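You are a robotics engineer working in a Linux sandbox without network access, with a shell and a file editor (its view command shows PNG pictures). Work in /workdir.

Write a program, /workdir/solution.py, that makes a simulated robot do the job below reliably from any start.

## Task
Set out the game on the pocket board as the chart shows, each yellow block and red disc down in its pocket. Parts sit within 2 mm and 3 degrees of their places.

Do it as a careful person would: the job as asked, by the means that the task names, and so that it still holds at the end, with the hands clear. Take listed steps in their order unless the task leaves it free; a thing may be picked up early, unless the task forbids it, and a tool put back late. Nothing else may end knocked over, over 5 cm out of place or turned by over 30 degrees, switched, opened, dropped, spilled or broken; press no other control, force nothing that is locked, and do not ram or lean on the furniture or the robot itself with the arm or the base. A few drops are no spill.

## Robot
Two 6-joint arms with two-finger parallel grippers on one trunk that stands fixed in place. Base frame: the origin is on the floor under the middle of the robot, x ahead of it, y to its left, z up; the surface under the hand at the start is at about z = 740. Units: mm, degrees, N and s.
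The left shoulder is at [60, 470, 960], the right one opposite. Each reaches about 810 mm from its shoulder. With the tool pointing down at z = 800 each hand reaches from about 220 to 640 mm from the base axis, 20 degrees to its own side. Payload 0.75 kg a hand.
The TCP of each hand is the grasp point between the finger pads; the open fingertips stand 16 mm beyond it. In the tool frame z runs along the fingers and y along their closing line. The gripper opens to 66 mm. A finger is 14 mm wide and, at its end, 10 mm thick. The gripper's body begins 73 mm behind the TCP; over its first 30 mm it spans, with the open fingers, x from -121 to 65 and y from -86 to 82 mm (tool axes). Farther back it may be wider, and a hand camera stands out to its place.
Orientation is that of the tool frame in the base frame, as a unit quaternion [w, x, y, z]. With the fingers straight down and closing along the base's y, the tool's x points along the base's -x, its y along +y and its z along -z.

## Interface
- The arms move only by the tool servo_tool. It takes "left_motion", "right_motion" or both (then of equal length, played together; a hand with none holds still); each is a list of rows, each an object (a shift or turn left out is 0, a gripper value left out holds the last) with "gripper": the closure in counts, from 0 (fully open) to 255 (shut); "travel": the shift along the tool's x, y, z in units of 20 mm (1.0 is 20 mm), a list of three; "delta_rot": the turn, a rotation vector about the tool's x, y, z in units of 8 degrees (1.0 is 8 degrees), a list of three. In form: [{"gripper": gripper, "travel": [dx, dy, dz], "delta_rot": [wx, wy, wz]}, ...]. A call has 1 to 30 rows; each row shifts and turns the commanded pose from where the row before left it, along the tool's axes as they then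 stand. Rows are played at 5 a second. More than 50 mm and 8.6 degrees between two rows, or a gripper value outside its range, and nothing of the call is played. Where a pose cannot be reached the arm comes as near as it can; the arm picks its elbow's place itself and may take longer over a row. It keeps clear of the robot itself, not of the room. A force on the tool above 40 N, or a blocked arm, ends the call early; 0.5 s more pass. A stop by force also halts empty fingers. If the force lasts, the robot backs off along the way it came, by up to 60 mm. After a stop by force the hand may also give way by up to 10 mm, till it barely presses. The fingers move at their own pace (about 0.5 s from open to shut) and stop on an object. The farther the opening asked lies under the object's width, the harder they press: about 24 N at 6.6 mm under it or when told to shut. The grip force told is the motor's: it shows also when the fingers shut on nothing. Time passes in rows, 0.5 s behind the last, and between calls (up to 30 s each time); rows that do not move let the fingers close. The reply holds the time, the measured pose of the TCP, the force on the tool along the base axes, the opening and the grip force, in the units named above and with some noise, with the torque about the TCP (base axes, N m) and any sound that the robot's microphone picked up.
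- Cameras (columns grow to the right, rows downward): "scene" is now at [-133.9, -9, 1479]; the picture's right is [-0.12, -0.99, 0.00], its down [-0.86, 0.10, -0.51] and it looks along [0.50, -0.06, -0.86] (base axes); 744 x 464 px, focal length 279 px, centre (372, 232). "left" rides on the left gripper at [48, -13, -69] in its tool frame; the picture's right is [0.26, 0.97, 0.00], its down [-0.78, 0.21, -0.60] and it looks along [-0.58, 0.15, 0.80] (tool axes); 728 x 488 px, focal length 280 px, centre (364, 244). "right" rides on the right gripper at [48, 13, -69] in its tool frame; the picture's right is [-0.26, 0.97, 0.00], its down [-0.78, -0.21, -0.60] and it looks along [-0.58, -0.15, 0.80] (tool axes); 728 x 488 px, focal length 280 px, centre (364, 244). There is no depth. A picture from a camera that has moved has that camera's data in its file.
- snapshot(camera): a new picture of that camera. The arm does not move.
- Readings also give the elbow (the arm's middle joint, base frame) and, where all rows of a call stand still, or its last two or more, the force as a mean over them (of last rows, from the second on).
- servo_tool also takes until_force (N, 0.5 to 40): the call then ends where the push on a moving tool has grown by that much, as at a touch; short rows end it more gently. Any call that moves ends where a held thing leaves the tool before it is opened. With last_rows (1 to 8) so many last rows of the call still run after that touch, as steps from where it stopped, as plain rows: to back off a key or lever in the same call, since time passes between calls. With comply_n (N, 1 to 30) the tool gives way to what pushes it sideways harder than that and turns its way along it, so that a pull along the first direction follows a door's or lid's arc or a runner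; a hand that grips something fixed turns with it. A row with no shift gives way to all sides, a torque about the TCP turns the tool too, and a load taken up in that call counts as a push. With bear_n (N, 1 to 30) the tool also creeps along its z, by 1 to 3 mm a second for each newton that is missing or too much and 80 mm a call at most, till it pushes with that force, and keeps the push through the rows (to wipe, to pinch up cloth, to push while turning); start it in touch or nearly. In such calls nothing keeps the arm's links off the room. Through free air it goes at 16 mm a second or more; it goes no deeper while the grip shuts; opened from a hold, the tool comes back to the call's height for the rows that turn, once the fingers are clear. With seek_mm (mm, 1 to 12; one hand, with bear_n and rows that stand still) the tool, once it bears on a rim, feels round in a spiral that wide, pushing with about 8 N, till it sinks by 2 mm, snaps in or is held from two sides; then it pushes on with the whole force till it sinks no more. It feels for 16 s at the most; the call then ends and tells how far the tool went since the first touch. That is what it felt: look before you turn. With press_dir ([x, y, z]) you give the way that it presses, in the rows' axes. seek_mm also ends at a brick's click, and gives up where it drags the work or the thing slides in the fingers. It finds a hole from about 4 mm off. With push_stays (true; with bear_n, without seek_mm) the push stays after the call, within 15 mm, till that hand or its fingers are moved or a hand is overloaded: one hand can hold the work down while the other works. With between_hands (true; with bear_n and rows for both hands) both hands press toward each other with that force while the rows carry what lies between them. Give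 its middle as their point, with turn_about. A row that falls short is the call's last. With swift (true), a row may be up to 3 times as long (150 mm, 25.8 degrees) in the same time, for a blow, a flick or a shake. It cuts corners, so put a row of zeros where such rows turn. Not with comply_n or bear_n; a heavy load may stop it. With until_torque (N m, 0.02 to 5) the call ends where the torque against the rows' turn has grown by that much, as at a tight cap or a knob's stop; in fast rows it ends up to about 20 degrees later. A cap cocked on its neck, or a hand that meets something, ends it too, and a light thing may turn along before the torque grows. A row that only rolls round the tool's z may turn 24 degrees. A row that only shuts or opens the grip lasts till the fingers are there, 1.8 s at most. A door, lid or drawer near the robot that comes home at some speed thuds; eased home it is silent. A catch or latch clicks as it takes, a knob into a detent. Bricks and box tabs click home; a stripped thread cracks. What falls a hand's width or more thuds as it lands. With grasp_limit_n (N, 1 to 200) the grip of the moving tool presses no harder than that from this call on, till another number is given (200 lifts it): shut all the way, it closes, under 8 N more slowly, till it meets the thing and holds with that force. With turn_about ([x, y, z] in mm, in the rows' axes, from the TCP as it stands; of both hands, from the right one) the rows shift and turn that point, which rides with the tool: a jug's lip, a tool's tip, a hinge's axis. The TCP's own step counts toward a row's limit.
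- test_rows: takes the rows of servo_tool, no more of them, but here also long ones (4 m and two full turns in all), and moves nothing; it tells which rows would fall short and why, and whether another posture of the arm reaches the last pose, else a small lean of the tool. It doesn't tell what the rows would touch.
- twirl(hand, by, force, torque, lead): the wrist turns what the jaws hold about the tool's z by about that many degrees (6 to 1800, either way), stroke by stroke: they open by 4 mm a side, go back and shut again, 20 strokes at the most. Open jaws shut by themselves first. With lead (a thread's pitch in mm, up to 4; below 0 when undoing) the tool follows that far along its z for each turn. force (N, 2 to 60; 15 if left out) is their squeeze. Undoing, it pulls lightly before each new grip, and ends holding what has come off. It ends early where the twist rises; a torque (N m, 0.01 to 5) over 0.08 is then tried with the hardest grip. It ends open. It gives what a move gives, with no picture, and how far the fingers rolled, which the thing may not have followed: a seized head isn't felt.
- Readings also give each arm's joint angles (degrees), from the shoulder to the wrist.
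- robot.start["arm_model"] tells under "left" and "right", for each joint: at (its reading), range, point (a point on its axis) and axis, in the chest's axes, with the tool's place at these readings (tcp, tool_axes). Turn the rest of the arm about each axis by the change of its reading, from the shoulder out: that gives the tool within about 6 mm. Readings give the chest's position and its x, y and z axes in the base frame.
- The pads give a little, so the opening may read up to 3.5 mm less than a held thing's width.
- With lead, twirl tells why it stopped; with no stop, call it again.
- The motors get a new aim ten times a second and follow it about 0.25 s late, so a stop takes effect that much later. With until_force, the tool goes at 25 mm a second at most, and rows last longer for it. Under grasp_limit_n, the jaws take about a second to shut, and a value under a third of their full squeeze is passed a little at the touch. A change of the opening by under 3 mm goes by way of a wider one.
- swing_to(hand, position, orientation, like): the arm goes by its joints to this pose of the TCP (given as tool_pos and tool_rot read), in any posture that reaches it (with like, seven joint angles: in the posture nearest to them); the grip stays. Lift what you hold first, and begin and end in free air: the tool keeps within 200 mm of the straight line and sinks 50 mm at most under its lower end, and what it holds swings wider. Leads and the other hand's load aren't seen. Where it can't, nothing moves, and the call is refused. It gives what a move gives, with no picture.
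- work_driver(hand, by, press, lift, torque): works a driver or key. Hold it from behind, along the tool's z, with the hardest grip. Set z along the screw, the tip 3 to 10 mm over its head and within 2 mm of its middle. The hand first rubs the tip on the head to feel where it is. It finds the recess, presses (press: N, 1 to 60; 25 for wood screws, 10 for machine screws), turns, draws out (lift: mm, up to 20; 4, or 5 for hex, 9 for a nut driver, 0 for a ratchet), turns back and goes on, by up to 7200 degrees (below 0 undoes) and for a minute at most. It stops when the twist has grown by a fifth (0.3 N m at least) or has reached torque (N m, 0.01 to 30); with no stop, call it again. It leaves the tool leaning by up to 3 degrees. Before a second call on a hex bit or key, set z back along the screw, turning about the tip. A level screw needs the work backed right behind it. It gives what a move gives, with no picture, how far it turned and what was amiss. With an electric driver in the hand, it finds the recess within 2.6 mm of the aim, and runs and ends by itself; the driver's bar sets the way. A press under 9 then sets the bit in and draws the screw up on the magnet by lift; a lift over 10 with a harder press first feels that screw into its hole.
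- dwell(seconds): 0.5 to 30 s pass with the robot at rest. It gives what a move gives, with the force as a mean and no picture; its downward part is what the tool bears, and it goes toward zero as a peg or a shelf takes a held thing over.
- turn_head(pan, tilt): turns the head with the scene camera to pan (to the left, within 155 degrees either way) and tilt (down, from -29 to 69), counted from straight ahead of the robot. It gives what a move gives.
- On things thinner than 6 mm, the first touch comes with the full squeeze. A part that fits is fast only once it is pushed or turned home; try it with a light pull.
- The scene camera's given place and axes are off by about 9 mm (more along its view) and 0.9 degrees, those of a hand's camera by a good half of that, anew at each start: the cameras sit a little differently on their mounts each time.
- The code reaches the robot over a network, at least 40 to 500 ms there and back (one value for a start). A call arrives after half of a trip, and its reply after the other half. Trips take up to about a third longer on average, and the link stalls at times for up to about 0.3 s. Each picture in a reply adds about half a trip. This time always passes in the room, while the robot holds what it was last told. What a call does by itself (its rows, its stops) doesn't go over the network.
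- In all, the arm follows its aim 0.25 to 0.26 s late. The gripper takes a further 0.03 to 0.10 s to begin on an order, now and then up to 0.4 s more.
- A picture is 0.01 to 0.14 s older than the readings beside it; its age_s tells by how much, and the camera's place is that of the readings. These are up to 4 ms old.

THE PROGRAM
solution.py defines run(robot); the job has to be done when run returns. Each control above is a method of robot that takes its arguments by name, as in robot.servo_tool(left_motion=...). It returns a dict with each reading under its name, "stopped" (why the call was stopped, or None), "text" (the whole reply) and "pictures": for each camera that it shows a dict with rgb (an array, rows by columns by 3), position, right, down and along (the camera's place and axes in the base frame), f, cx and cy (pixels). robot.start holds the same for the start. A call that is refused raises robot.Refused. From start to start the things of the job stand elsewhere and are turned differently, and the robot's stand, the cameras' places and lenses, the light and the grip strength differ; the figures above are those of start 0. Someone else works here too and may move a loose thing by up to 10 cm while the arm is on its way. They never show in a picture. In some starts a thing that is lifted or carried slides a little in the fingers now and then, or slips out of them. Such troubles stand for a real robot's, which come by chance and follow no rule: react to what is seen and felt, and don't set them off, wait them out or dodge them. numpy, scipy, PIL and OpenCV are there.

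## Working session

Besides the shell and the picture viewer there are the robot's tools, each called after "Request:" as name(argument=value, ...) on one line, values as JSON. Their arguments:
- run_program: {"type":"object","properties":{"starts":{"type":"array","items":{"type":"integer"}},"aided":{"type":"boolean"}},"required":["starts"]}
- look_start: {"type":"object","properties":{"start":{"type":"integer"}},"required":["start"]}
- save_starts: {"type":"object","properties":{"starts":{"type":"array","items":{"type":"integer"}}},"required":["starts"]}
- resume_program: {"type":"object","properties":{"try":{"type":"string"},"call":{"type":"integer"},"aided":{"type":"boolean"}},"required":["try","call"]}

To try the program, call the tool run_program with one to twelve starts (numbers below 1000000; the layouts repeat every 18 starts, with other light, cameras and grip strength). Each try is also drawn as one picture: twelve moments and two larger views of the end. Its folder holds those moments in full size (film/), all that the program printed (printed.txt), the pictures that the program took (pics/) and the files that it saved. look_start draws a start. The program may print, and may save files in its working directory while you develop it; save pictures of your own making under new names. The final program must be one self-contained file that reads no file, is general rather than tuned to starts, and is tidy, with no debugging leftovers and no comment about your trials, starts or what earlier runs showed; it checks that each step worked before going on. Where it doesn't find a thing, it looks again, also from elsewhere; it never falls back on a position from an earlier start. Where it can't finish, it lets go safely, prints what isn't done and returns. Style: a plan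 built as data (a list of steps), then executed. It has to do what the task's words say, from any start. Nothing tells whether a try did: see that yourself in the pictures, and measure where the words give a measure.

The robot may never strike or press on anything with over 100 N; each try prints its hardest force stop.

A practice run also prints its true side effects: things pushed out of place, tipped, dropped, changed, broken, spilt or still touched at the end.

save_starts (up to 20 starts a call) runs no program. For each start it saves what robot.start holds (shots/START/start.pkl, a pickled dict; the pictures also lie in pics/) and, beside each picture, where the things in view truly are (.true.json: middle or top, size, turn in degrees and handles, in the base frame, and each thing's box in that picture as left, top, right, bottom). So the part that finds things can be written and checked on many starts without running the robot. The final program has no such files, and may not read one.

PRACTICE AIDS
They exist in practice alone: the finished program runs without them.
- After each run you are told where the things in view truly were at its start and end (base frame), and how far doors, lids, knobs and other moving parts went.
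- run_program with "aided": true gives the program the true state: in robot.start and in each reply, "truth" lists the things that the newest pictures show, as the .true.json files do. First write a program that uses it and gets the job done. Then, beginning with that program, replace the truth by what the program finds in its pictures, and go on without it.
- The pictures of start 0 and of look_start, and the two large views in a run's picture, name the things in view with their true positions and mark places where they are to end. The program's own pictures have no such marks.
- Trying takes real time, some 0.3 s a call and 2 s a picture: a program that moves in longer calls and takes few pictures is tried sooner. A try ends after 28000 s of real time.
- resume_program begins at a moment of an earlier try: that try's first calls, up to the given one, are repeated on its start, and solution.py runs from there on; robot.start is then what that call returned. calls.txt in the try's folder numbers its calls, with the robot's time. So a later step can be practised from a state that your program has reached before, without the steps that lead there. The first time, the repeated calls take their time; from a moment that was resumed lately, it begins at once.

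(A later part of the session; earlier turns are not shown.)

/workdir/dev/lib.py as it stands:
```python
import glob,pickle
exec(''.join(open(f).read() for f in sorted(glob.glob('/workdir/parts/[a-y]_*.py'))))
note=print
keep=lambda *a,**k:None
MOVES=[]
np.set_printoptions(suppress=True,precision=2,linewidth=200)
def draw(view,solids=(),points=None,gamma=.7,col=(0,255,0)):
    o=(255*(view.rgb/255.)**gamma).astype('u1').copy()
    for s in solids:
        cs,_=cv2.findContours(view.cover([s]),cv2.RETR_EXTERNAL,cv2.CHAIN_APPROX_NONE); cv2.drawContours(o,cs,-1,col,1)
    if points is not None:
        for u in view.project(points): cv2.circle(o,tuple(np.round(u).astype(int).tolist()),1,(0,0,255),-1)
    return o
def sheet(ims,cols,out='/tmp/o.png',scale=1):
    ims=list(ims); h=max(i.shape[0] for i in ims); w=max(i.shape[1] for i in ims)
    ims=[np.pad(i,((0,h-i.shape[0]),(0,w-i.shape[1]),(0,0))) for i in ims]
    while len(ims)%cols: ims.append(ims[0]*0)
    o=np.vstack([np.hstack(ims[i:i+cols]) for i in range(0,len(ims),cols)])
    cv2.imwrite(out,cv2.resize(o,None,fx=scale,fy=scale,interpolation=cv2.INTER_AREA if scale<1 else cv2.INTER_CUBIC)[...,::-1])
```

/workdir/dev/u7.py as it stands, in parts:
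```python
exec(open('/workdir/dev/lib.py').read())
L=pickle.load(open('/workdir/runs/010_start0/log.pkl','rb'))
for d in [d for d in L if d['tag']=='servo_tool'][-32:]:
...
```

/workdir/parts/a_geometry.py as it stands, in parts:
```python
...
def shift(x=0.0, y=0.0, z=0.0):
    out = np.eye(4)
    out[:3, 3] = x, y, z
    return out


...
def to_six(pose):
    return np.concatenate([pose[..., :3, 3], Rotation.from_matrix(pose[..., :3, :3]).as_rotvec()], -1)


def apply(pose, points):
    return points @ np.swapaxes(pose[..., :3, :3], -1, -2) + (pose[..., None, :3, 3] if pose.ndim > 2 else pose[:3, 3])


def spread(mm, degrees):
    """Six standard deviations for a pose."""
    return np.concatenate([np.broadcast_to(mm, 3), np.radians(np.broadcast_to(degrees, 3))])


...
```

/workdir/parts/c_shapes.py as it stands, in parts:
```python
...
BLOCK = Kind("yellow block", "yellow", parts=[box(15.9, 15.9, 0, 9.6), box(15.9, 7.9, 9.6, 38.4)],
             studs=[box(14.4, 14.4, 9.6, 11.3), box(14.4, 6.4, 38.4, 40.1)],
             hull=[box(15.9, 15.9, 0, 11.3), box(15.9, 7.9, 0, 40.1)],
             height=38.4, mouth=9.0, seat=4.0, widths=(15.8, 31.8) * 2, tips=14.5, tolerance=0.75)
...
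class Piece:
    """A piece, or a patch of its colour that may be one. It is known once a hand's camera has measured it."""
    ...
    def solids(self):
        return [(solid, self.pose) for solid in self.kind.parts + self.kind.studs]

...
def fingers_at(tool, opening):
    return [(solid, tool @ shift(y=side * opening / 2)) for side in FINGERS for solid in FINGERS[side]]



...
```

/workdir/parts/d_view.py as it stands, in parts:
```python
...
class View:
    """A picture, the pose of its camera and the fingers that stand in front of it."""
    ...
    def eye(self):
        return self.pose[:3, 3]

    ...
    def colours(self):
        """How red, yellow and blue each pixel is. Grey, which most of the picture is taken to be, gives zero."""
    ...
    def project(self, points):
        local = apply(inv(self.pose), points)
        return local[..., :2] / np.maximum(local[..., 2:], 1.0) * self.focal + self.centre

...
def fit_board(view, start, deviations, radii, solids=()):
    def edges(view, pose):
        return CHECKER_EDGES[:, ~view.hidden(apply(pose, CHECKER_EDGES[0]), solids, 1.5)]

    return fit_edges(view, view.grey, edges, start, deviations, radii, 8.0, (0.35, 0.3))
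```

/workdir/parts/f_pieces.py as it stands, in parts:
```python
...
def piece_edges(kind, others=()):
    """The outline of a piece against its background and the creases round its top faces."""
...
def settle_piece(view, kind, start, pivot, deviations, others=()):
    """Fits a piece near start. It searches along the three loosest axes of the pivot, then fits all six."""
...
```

View /workdir/runs/014_start0/film.png

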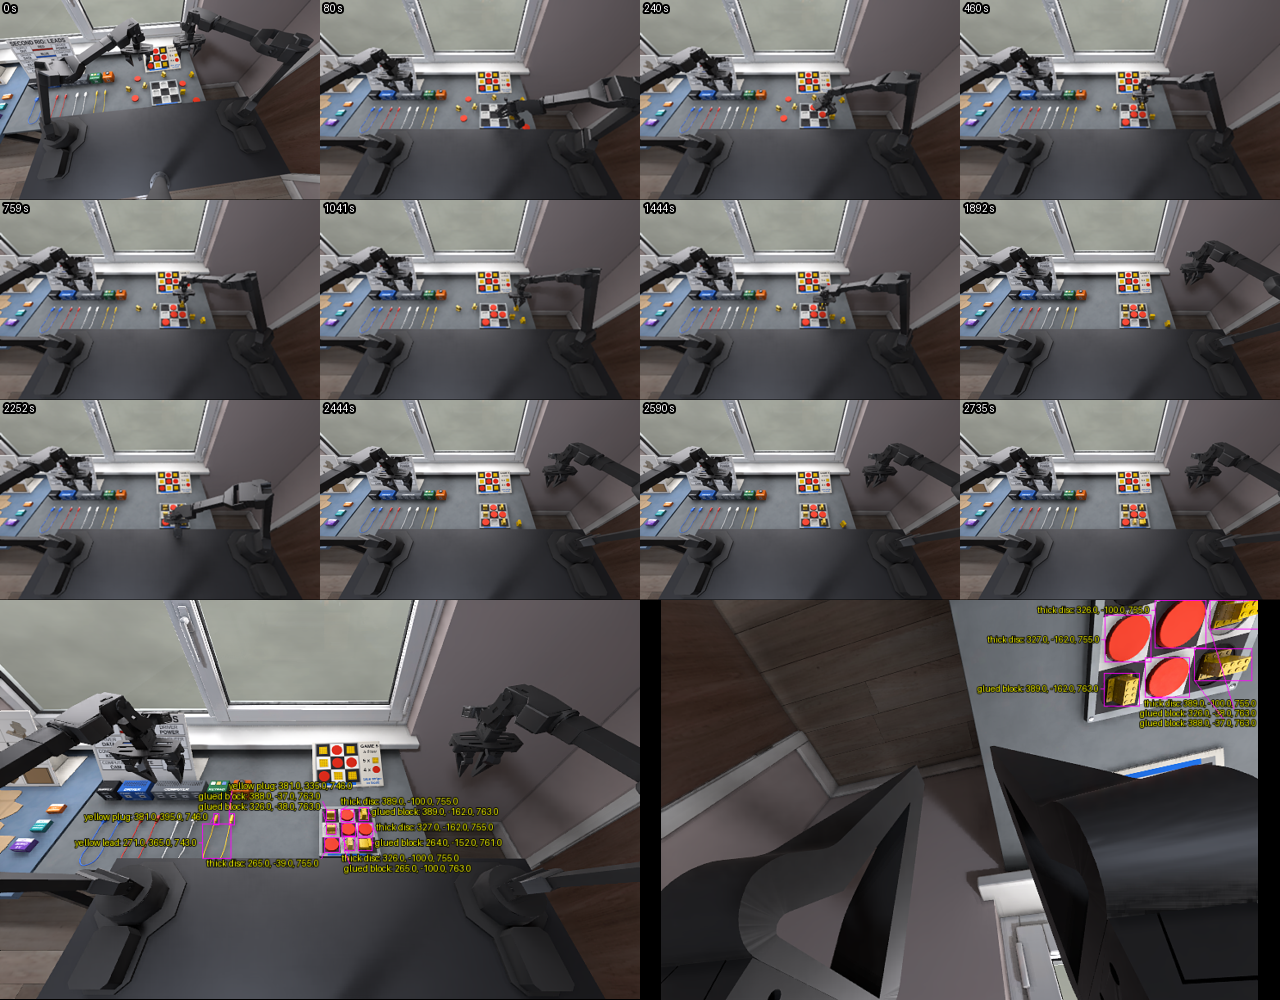

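```bash
cd /workdir; cat >> dev/lib.py <<'E'
import json,os
def load(run):
    """views of a run: list of dict(call,side,view(),truth,...)"""
    d=glob.glob(f'/workdir/runs/{run}*')[0]
    L=pickle.load(open(d+'/log.pkl','rb'))
    files=[f for f in sorted(glob.glob(d+'/pics/*.png'),key=lambda f:int(os.path.basename(f).split('_')[0])) if not os.path.basename(f).startswith('000')]
    out=[];k=0
    for i,e in enumerate(L):
        if e['tag']=='view':
            e=dict(e); e['file']=files[k]; k+=1; e['truth']=L[i-1]['reply'].get('truth'); assert e['side'] in e['file'],(e['file'],e['side'])
            out.append(e)
    return out
def view_of(e):
    rgb=cv2.imread(e['file'])[...,::-1].copy(); h,w=rgb.shape[:2]
    return View(dict(rgb=rgb,f=e['f'],cx=w/2,cy=h/2),e['pose'].copy(),fingers_at(e['tool'],e['opening']) if 'tool' in e else ())
def crop(v,piece,edges=True,size=110,z=3):
    c=np.round(v.project(piece.middle)).astype(int)
    o=(255*(v.rgb/255.)**.7).astype('u1'); y=np.repeat(np.clip(v.colours[piece.kind.colour]*2+30,0,255).astype('u1')[...,None],3,2)
    res=[]
    for im in (o,y):
        im=np.pad(im,((size,size),(size,size),(0,0)))[c[1]:c[1]+2*size,c[0]:c[0]+2*size]
        im=cv2.resize(im,None,fx=z,fy=z,interpolation=cv2.INTER_CUBIC)
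        m=piece_edges(piece.kind)(v,piece.pose)
        for u,f in zip(v.project(apply(piece.pose,m[0])),m[2]):
            cv2.circle(im,tuple(np.round((u-c+size+.5)*z).astype(int).tolist()),1,(0,255,0) if f.any() else (255,0,255),-1)
        res.append(im)
    return res
E
cat > dev/w6.py <<'E'
from lib import *
V=load('014')
E=[e for e in V if e['side']!='scene' and e['opening']<40 and e['opening']>5]
print([(e['call'],round(e['opening'])) for e in E if 1][:200:6])
ims=[]
e=E[0]; v=view_of(e); P=Piece(BLOCK,e['tool']@e['grip'])
print([t for t in e['truth'] if 'block' in t['name'] and t['centre'][2]>770])
ims+=crop(v,P)
f=settle_piece(v,BLOCK,P.pose,inv(e['grip'])@shift(3,0,10),spread((3,1,2),(.7,3,.7)))
ims+=crop(v,Piece(BLOCK,f.pose))
sheet(ims,2)
E
cd dev; python3 w6.py; grep -A4 'insert' ../runs/014_start0/notes.txt | grep -E 'in hand|insert' | sed 's/  */ /g'
```

```text
[(179, 32), (239, 15), (296, 15), (351, 24), (406, 15), (463, 15), (505, 15), (588, 15), (635, 15), (677, 15), (753, 15), (824, 15), (959, 24), (1008, 15), (1068, 15), (1124, 15), (1169, 15), (1220, 15), (1270, 32), (1314, 32)]
[]
-- 68 insert right [62. 0.]
in hand 239 223 [ 0.61 0.29 -0.08 -0.56 0.89 -0.05]
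-- 89 insert right [ 0. -62.]
in hand 238 212 [-2.88 0.69 -1.06 -0.31 0.66 -0. ]
-- 112 insert left [0. 0.]
in hand 247 191 [ 0.08 -0.6 0.26 0.65 1.34 0.01]
-- 138 insert left [-62. 62.]
in hand 251 219 [-0.54 -0.49 -0.11 -0.32 0.33 0.12]
-- 185 insert right [ 62. -62.]
in hand 124 89 [ 1.28 -0.39 0.14 -0.49 -22.76 0.42]
-- 360 insert right [ 62. -62.]
in hand 180 152 [ 3.15 -0.15 -2.23 -0.22 -23.34 -0.28]
-- 536 insert right [ 62. -62.]
in hand 188 149 [ 1.35 -0.4 1.03 -0.35 -22.96 0.2 ]
-- 707 insert right [ 62. -62.]
in hand 124 103 [ 0.41 -0.45 0.8 -0.19 -0.1 0.07]
-- 750 insert left [62. 62.]
in hand 152 130 [-0.31 0.49 -0.74 0.18 -0.12 0.06]
-- 775 insert left [ 0. 62.]
in hand 147 121 [ 2.07 0.35 0.75 -0.27 1.01 0.28]
-- 797 insert right [-62. -62.]
in hand 149 80 [ -0.44 -0.64 2.19 -0.64 -13.07 0.12]
-- 980 insert right [-62. -62.]
in hand 155 38 [ 8.03 0.69 -2.99 1.06 8.76 -0.18]
-- 1053 insert right [-62. 0.]
in hand 181 129 [ 3.1 0.43 -1.16 -0.1 -23.13 1.35]
-- 1320 insert right [-62. 0.]
in hand 164 118 [-4.92 0.75 -3.64 1.08 21.83 -0.07]
```

View /tmp/o.png

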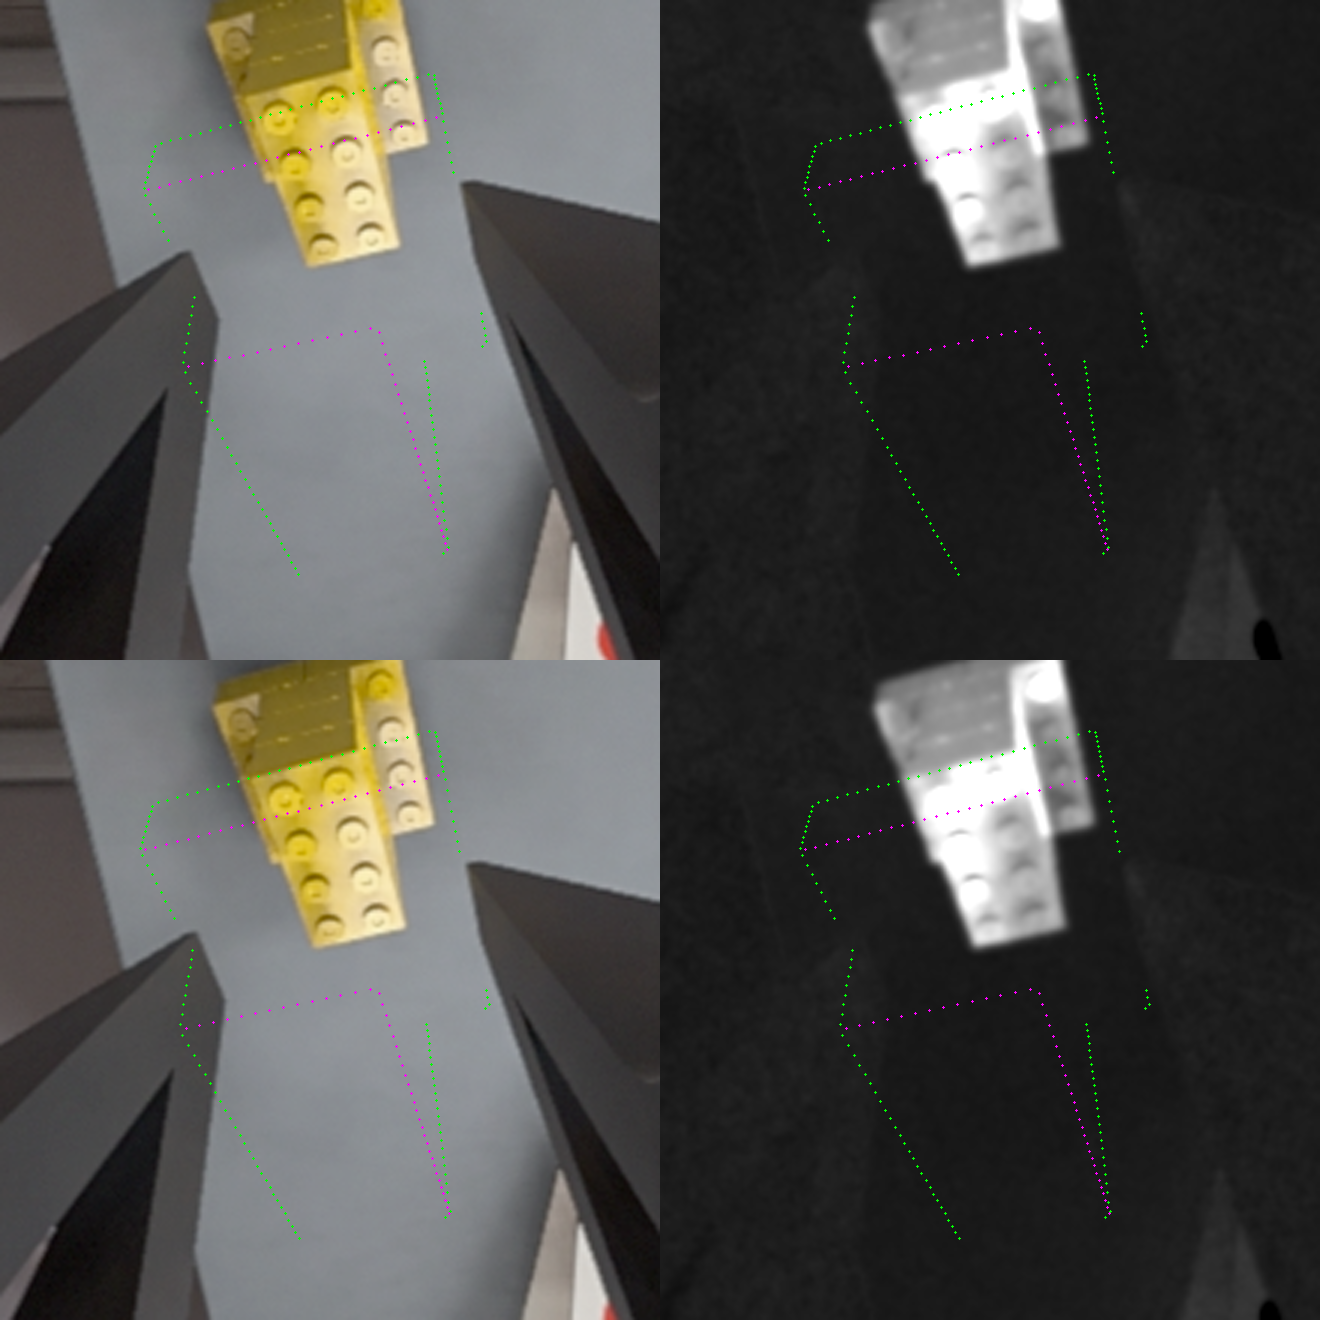

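```bash
cd /workdir/dev; cat > w6.py <<'E'
from lib import *
V=load('014')
E=[e for e in V if e['side']!='scene' and e['opening']<17 and e['opening']>5]
ims=[]
for e in (E[0],[e for e in E if e['call']>707][0]):
    v=view_of(e); P=Piece(BLOCK,e['tool']@e['grip'])
    print([t for t in e['truth'] if 'block' in t['name'] and t['centre'][2]>770])
    ims+=crop(v,P,size=120,z=2)[:1]
    f=settle_piece(v,BLOCK,P.pose,inv(e['grip'])@shift(3,0,10),spread((3,1,2),(.7,3,.7)))
    ims+=crop(v,Piece(BLOCK,f.pose),size=120,z=2)
sheet(ims,3)
E
python3 w6.py
```

```text
[{'name': 'glued block', 'centre': [389.0, -162.0, 786.0], 'size': [32.0, 32.0, 38.0], 'yaw': -179.0, 'tilt': 0, 'foot_top_z': [767.0, 806.0]}]
[{'name': 'glued block', 'centre': [387.0, -161.0, 786.0], 'size': [32.0, 32.0, 38.0], 'yaw': 0.0, 'tilt': 1, 'foot_top_z': [767.0, 806.0]}]
```

View /tmp/o.png

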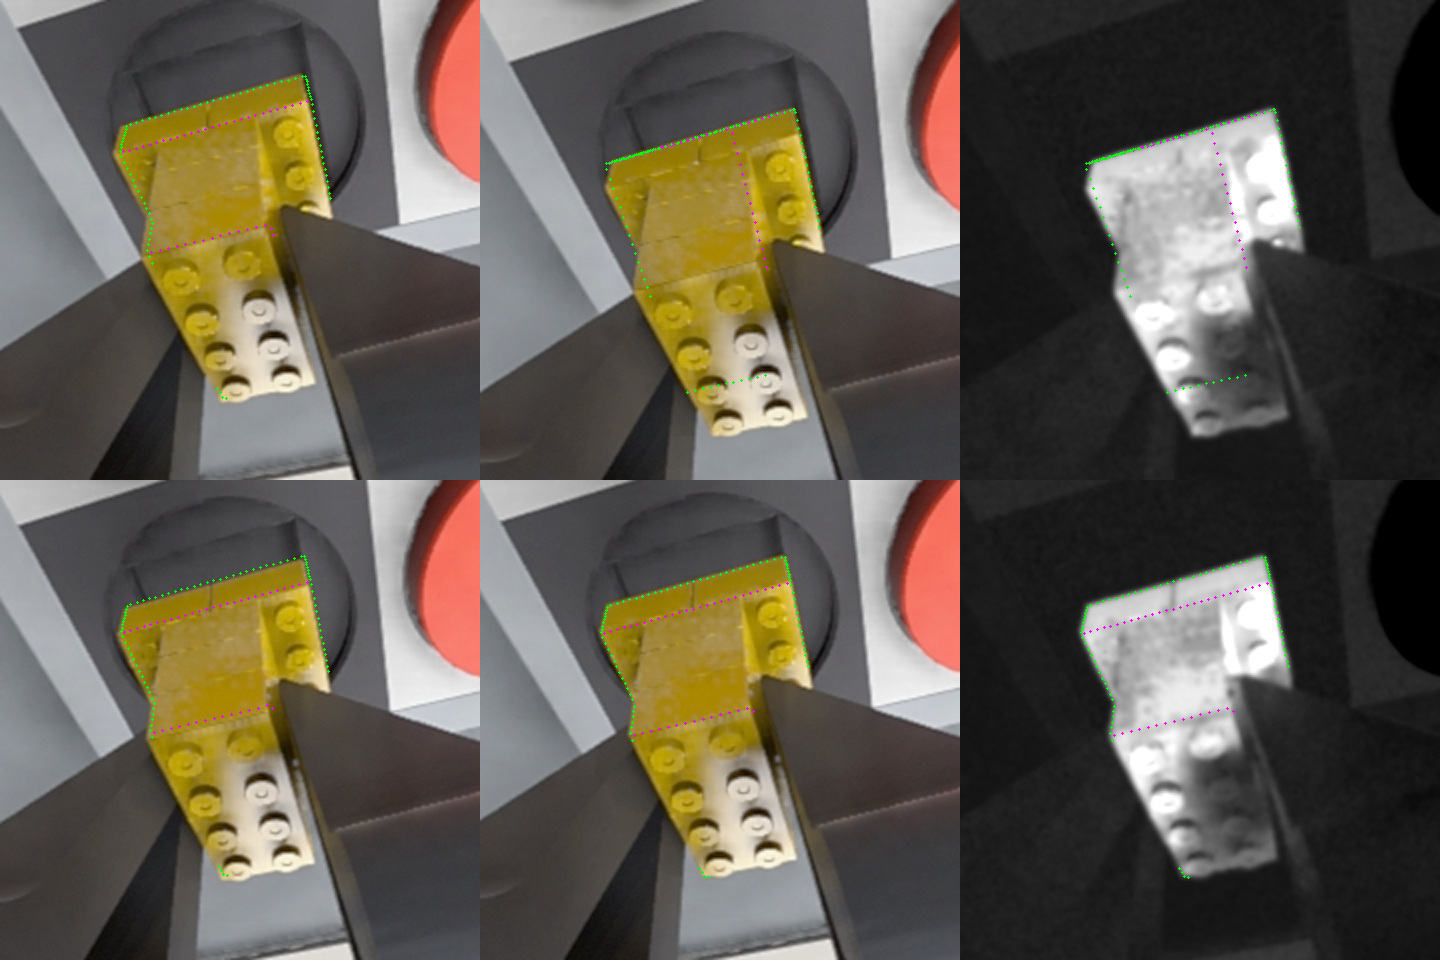

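```bash
cd /workdir; sed -n '/^-- 697/,/^-- 797/p' runs/014_start0/notes.txt | grep -vE '^(next|board|hold)' | cut -c1-150 | sed 's/  */ /g'; echo ....; sed -n '/^-- 970/,/^-- 1053/p' runs/014_start0/notes.txt | grep -vE '^(next|board|hold|gate|-- .* (inspect|sweep|park|recover))' | cut -c1-200 | sed 's/  */ /g' | tail -32; echo ...; tail -60 runs/014_start0/notes.txt | grep -vE '^(next|board|hold|gate|-- .* (sweep|park|recover))' | cut -c1-260 | sed 's/  */ /g' | grep -v "inspect .*[45][0-9][0-9]\.\]"
```

```text
-- 697 inspect yellow[ 45. -168.]
locate yellow [ 54.56 -172.79 -0.89 -0.23 -0.09 -0.6 ] d 178 sought 185 share 0.86 fill 1.00
-- 699 inspect red[237. 414.]
-- 699 inspect yellow[ 42. 432.]
-- 699 inspect red[177. 402.]
-- 699 inspect yellow[228. 537.]
-- 699 inspect yellow[ 42. 489.]
-- 699 inspect red[177. 447.]
-- 699 inspect red[228. 462.]
-- 699 inspect yellow[195. 408.]
-- 699 inspect yellow[198. 456.]
-- 699 sweep left [-130. 200. 0.]
-- 699 sweep left [170. 200. 0.]
-- 699 sweep left [0. 1. 0.]
-- 699 sweep right [ 170. -200. 0.]
-- 699 sweep right [-130. -200. 0.]
-- 699 inspect red[237. 414.]
-- 699 inspect yellow[ 42. 432.]
-- 699 inspect red[177. 402.]
-- 699 inspect yellow[228. 537.]
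-- 699 inspect yellow[ 42. 489.]
-- 699 inspect red[177. 447.]
-- 699 inspect red[228. 462.]
-- 699 inspect yellow[195. 408.]
-- 699 inspect yellow[198. 456.]
-- 699 pick right yellow[ 54.56 -172.79] [ 62. -62.]
locate yellow [ 55.06 -172.92 -1.28 0.02 -0.1 -0.35] d 153 sought 255 share 0.92 fill 1.00
grasp miss [-1.4 1.73 -0.08] [-0.5 -0.6 1.4]
width 14.3
-- 707 insert right [ 62. -62.]
carry cost 0.0 margin 30
in hand 124 103 [ 0.41 -0.45 0.8 -0.19 -0.1 0.07]
gate 0 [0.25 0.87 9.35] [-1.3 -2.1 0.2] [0. 0.]
gate 1 [-1.5 -1.74 7.19] [-1. -0.6 1.3] [-0.1 -0.35]
gate 2 [1.12 1.81 8.82] [-0.1 0.1 1.2] [0.5 0.35]
gate 3 [-0.78 1.17 8. ] [0.6 0.9 1.4] [ 0.06 -0.38]
gate 4 [ 0.03 -0.72 7.03] [-0.7 -1.3 0.1] [ 0.37 -0.84]
lower [-0.35 -0.64 2.83] [ 0.5 -0.1 1.4]
push [-0.37 -0.65 0.62] [-0.2 -0.6 1.1]
-- 737 check right yellow[ 61.53 -62.78]
locate yellow [ 61.17 -62.08 4.51 -1.43 0.31 -0.28] d 159 sought 188 share 0.79 fill 0.97
-- 740 pick left yellow[ 69.64 142.19] [62. 62.]
locate yellow [ 69.46 142.26 -0.63 0.32 -0.12 163.51] d 146 sought 249 share 0.80 fill 0.97
grasp miss [-0.58 -0.64 1.91] [0.4 0.2 0.8]
grasp miss [-1.08 -0.33 -1.1 ] [-1. 0.9 2.6]
width 15.0
-- 750 insert left [62. 62.]
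carry cost 0.6 margin 17
in hand 152 130 [-0.31 0.49 -0.74 0.18 -0.12 0.06]
gate 0 [ 1.22 -0.23 8.38] [ 1.4 -1.1 1.1] [0. 0.]
gate 1 [-0.63 0.08 8.97] [ 0.8 -1.5 0.9] [-0.49 0.09]
lower [-0.24 1.1 -0.12] [-1.8 0.8 1.2]
-- 764 check left yellow[61.85 63.08]
locate yellow [61.23 63.33 4.6 0.16 0.15 89.95] d 152 sought 181 share 0.91 fill 0.91
-- 767 pick left yellow[ 54.15 262.43] [ 0. 62.]
locate yellow [ 53.64 261.01 -2.54 0.38 -0.14 63.39] d 146 sought 255 share 0.88 fill 1.00
grasp miss [-0.24 -1.88 0.59] [-0.2 -0.8 1. ]
width 14.9
-- 775 insert left [ 0. 62.]
carry cost 0.0 margin 19
in hand 147 121 [ 2.07 0.35 0.75 -0.27 1.01 0.28]
gate 0 [-0.5 0.61 7.94] [-3.5 5.3 0.4] [0. 0.]
lower [-0.29 0.39 2.51] [-2.5 4.4 0.7]
push [-0.29 0.31 -0.84] [-3.4 3.9 1.4]
-- 785 check left yellow[-0.16 61.85]
locate yellow [-0.58 61.74 3.45 0.65 -0. 89.9 ] d 153 sought 186 share 0.82 fill 0.97
-- 788 pick right yellow[ -49.4 -197.9] [-62. -62.]
locate yellow [ -48.58 -197.8 -1.62 -0.12 0.13 -0.17] d 155 sought 224 share 0.78 fill 1.00
grasp miss [-1.45 3.35 0.78] [0. 1.2 2.2]
width 14.9
-- 797 insert right [-62. -62.]
....
-- 970 survey
truth g(253, -326, 759, 176, 0) t(389, -100, 755, 65, 0) g(326, -38, 763, 90, 0) g(389, -162, 763, 0, 0) t(327, -162, 755, -42, 0) t(326, -100, 755, -83, 0) t(265, -39, 755, 69, 0) g(309, -227, 759, 8
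survey r[ 0. -62.]0.14K r[-61. 62.]0.14K r[62. -0.]0.14K r[-1. 0.]0.10K y[ -18. -128.]0.16K y[61. 63.]0.15K y[-1. 62.]0.09K y[ 61. -62.]0.12K y[ -74. -224.]0.12K r[237. 417.]-0.04 r[177. 447.]-0.11
-- 971 pick right yellow[ -74.44 -224.5 ] [-62. -62.]
locate yellow [ -75.26 -225.51 -1.59 0.01 -0.67 -3.86] d 153 sought 230 share 0.90 fill 1.00
grasp miss [-0.08 1.03 0.23] [ 0.8 -0.4 1.8]
width 14.6
-- 980 insert right [-62. -62.]
carry cost 0.0 margin 39
in hand 155 38 [ 8.03 0.69 -2.99 1.06 8.76 -0.18]
in hand 126 104 [-0.57 0.64 1.49 0.51 1.01 0.09]
lower [0.15 0.98 4.73] [-0.5 -0.7 13.3]
in hand 124 106 [ 0.15 -0.05 0.3 0.12 0.05 -0. ]
lower [ 0.2 -0.04 4.88] [-1.1 -2.9 11.5]
in hand 124 111 [ 0.09 0.01 0.12 0.14 -0.01 0.12]
lower [ 0.31 -0.21 4.84] [-1.7 -2.2 10.5]
in hand 124 103 [-0.05 0.01 0.03 -0.12 0.05 -0.16]
lower [-0.2 0.39 5.05] [-1.7 -3.1 12. ]
in hand 124 110 [ 0.1 -0. 0.06 0.13 -0.05 0.14]
lower [0.6 0.19 5.58] [-2. -3. 14.2]
in hand 124 102 [-0.05 0.03 0.05 0. 0.07 -0.17]
lower [-2.83 0.13 2.78] [-0.1 1.3 1.8]
push [-2.6 0.16 0.95] [-1.5 -0.7 4.8]
-- 1041 check right yellow[-64.62 -61.78]
locate yellow [-62.61 -62.3 3.53 0.14 -1.03 0.22] d 161 sought 188 share 0.85 fill 0.98
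-- 1044 pick right yellow[ -17.88 -127.57] [-62. 0.]
locate yellow [ -17.55 -126.27 -2.07 0.4 0.09 87.49] d 150 sought 229 share 0.78 fill 0.98
grasp miss [1.25 1.93 1.89] [0.7 1.1 1.3]
grasp miss [ 1.16 1.44 -0.46] [1.2 1.2 0.9]
width 14.9
-- 1053 insert right [-62. 0.]
...
-- 1358 pick right yellow[-61.19 1.61] [-62. 0.]
locate yellow [-62.93 0.1 2.24 -0.02 -1.09 -0.28] d 157 sought 166 share 0.82 fill 0.96
grasp miss [ 1.61 -7.56 10.96] [-2. -6. 19.]
TROUBLE 1365 the fingers did not get down round a yellow block
-- 1369 survey
truth g(264, -152, 761, -179, 88) t(389, -100, 755, 65, 0) g(326, -38, 763, 90, 0) g(389, -162, 763, 0, 0) t(327, -162, 755, -42, 0) t(326, -100, 755, -83, 0) t(265, -39, 755, 69, 0) g(265, -100, 763, 0, 0) g(388, -37, 763, -90, 0)
survey r[ 0. -62.]0.14K r[-61. 62.]0.14K r[62. -0.]0.14K r[-1. 0.]0.10K y[61. 63.]0.15K y[-1. 62.]0.09K y[ 61. -62.]0.12K y[-63. -62.]0.12K r[237. 417.]-0.05 r[177. 402.]-0.08 r[228. 462.]-0.12 r[177. 447.]-0.11 y[-66. 0.]0.19 y[228. 537.]-0.08 y[ 42. 432
-- 1370 inspect yellow[-66. 0.]
locate yellow [-62.43 -0.08 2.06 0.23 0.93 0.1 ] d 177 sought 107 share 0.82 fill 0.97
```

```bash
cd /workdir/dev; grep -B8 -A3 STOP ../runs/014_start0/notes.txt | cut -c1-120 | sed 's/  */ /g'; cat > w6.py <<'E'
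from lib import *
import lib; lib.note=lambda *a:None
V=load('014')
E=[e for e in V if e['side']!='scene' and e['opening']<17 and e['opening']>5 and 980<e['call']<1045]
ims=[]
for k,e in enumerate(E):
    v=view_of(e); b=fit_board(v,np.eye(4),spread(1.5,.4),(5,3,2,2),Piece(BLOCK,e['tool']@e['grip']).solids()); v.pose=inv(b.pose)@v.pose
    P=Piece(BLOCK,inv(b.pose)@e['tool']@e['grip'])
    f=settle_piece(v,BLOCK,P.pose,inv(e['grip'])@shift(3,0,10),spread((3,1,2),(.7,3,.7)))
    print(e['call'],[(np.array(t['centre'])-[327,-100,740],t['yaw'],t['tilt']) for t in e['truth'] if 'block' in t['name'] and t['centre'][2]>770],Piece(BLOCK,f.pose).middle,to_six(f.pose)/spread(1,1))
    if k in(0,3):
        ims+=crop(v,P,size=120,z=2)[:1]
        ims+=crop(v,Piece(BLOCK,f.pose),size=120,z=2)
sheet(ims,3)
E
python3 w6.py
```

```text
-- 959 inspect yellow[195. 408.]
-- 959 inspect yellow[198. 456.]
next yellow [ -73.22 -225.06] (-1, -1) 0.0 [('right', array([-62., -62.]))]
next yellow [ -17.88 -127.57] (-1, 0) 0.0 [('right', array([-62., 0.]))]
-- 959 pick right yellow[ -73.22 -225.06] [-62. -62.]
hold 2 (10, 0, 0) cost 0.9
locate yellow [ -74.44 -224.5 -1.76 0.32 -0.65 -4.44] d 156 sought 268 share 0.85 fill 0.99
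hold 2 (10, 0, 0) cost 0.1
STOP 966 time_s: 1914.9 | left_tool_pos: [296.6, 392.1, 1054.2] | left_tool_rot: [-0.016, -0.029, 0.999, -0.033] | left_
TROUBLE 966 the right arm was stopped: stopped in row 8 (right hand): the force on the tool passed its limit at 53 N (th
-- 966 recover left
-- 966 recover right
983 [(array([-59., -62.,  46.]), -179.0, 0)] [-47.73 -62.22  41.17] [-50.6  -61.93  22.19   0.88   8.61   0.04]
989 [(array([-60., -62.,  47.]), -179.0, 0)] [-60.11 -62.07  46.32] [-60.45 -61.85  27.12   0.66   1.02   0.46]
1001 [(array([-60., -62.,  45.]), -180.0, 1)] [-59.83 -61.97  44.98] [-59.87 -61.84  25.78   0.39   0.13   0.11]
1008 [(array([-60., -60.,  44.]), -180.0, 1)] [-60.   -60.61  43.87] [-60.03 -60.41  24.68   0.58   0.08   0.26]
1015 [(array([-60., -61.,  44.]), -180.0, 1)] [-59.79 -61.1   44.79] [-59.76 -60.95  25.59   0.43  -0.08  -0.11]
1022 [(array([-60., -63.,  43.]), -179.0, 1)] [-60.14 -62.51  43.92] [-60.15 -62.35  24.72   0.46   0.02   0.52]
1029 [(array([-60., -61.,  44.]), -180.0, 1)] [-60.   -61.    44.57] [-59.96 -60.76  25.37   0.7   -0.11   0.06]
```

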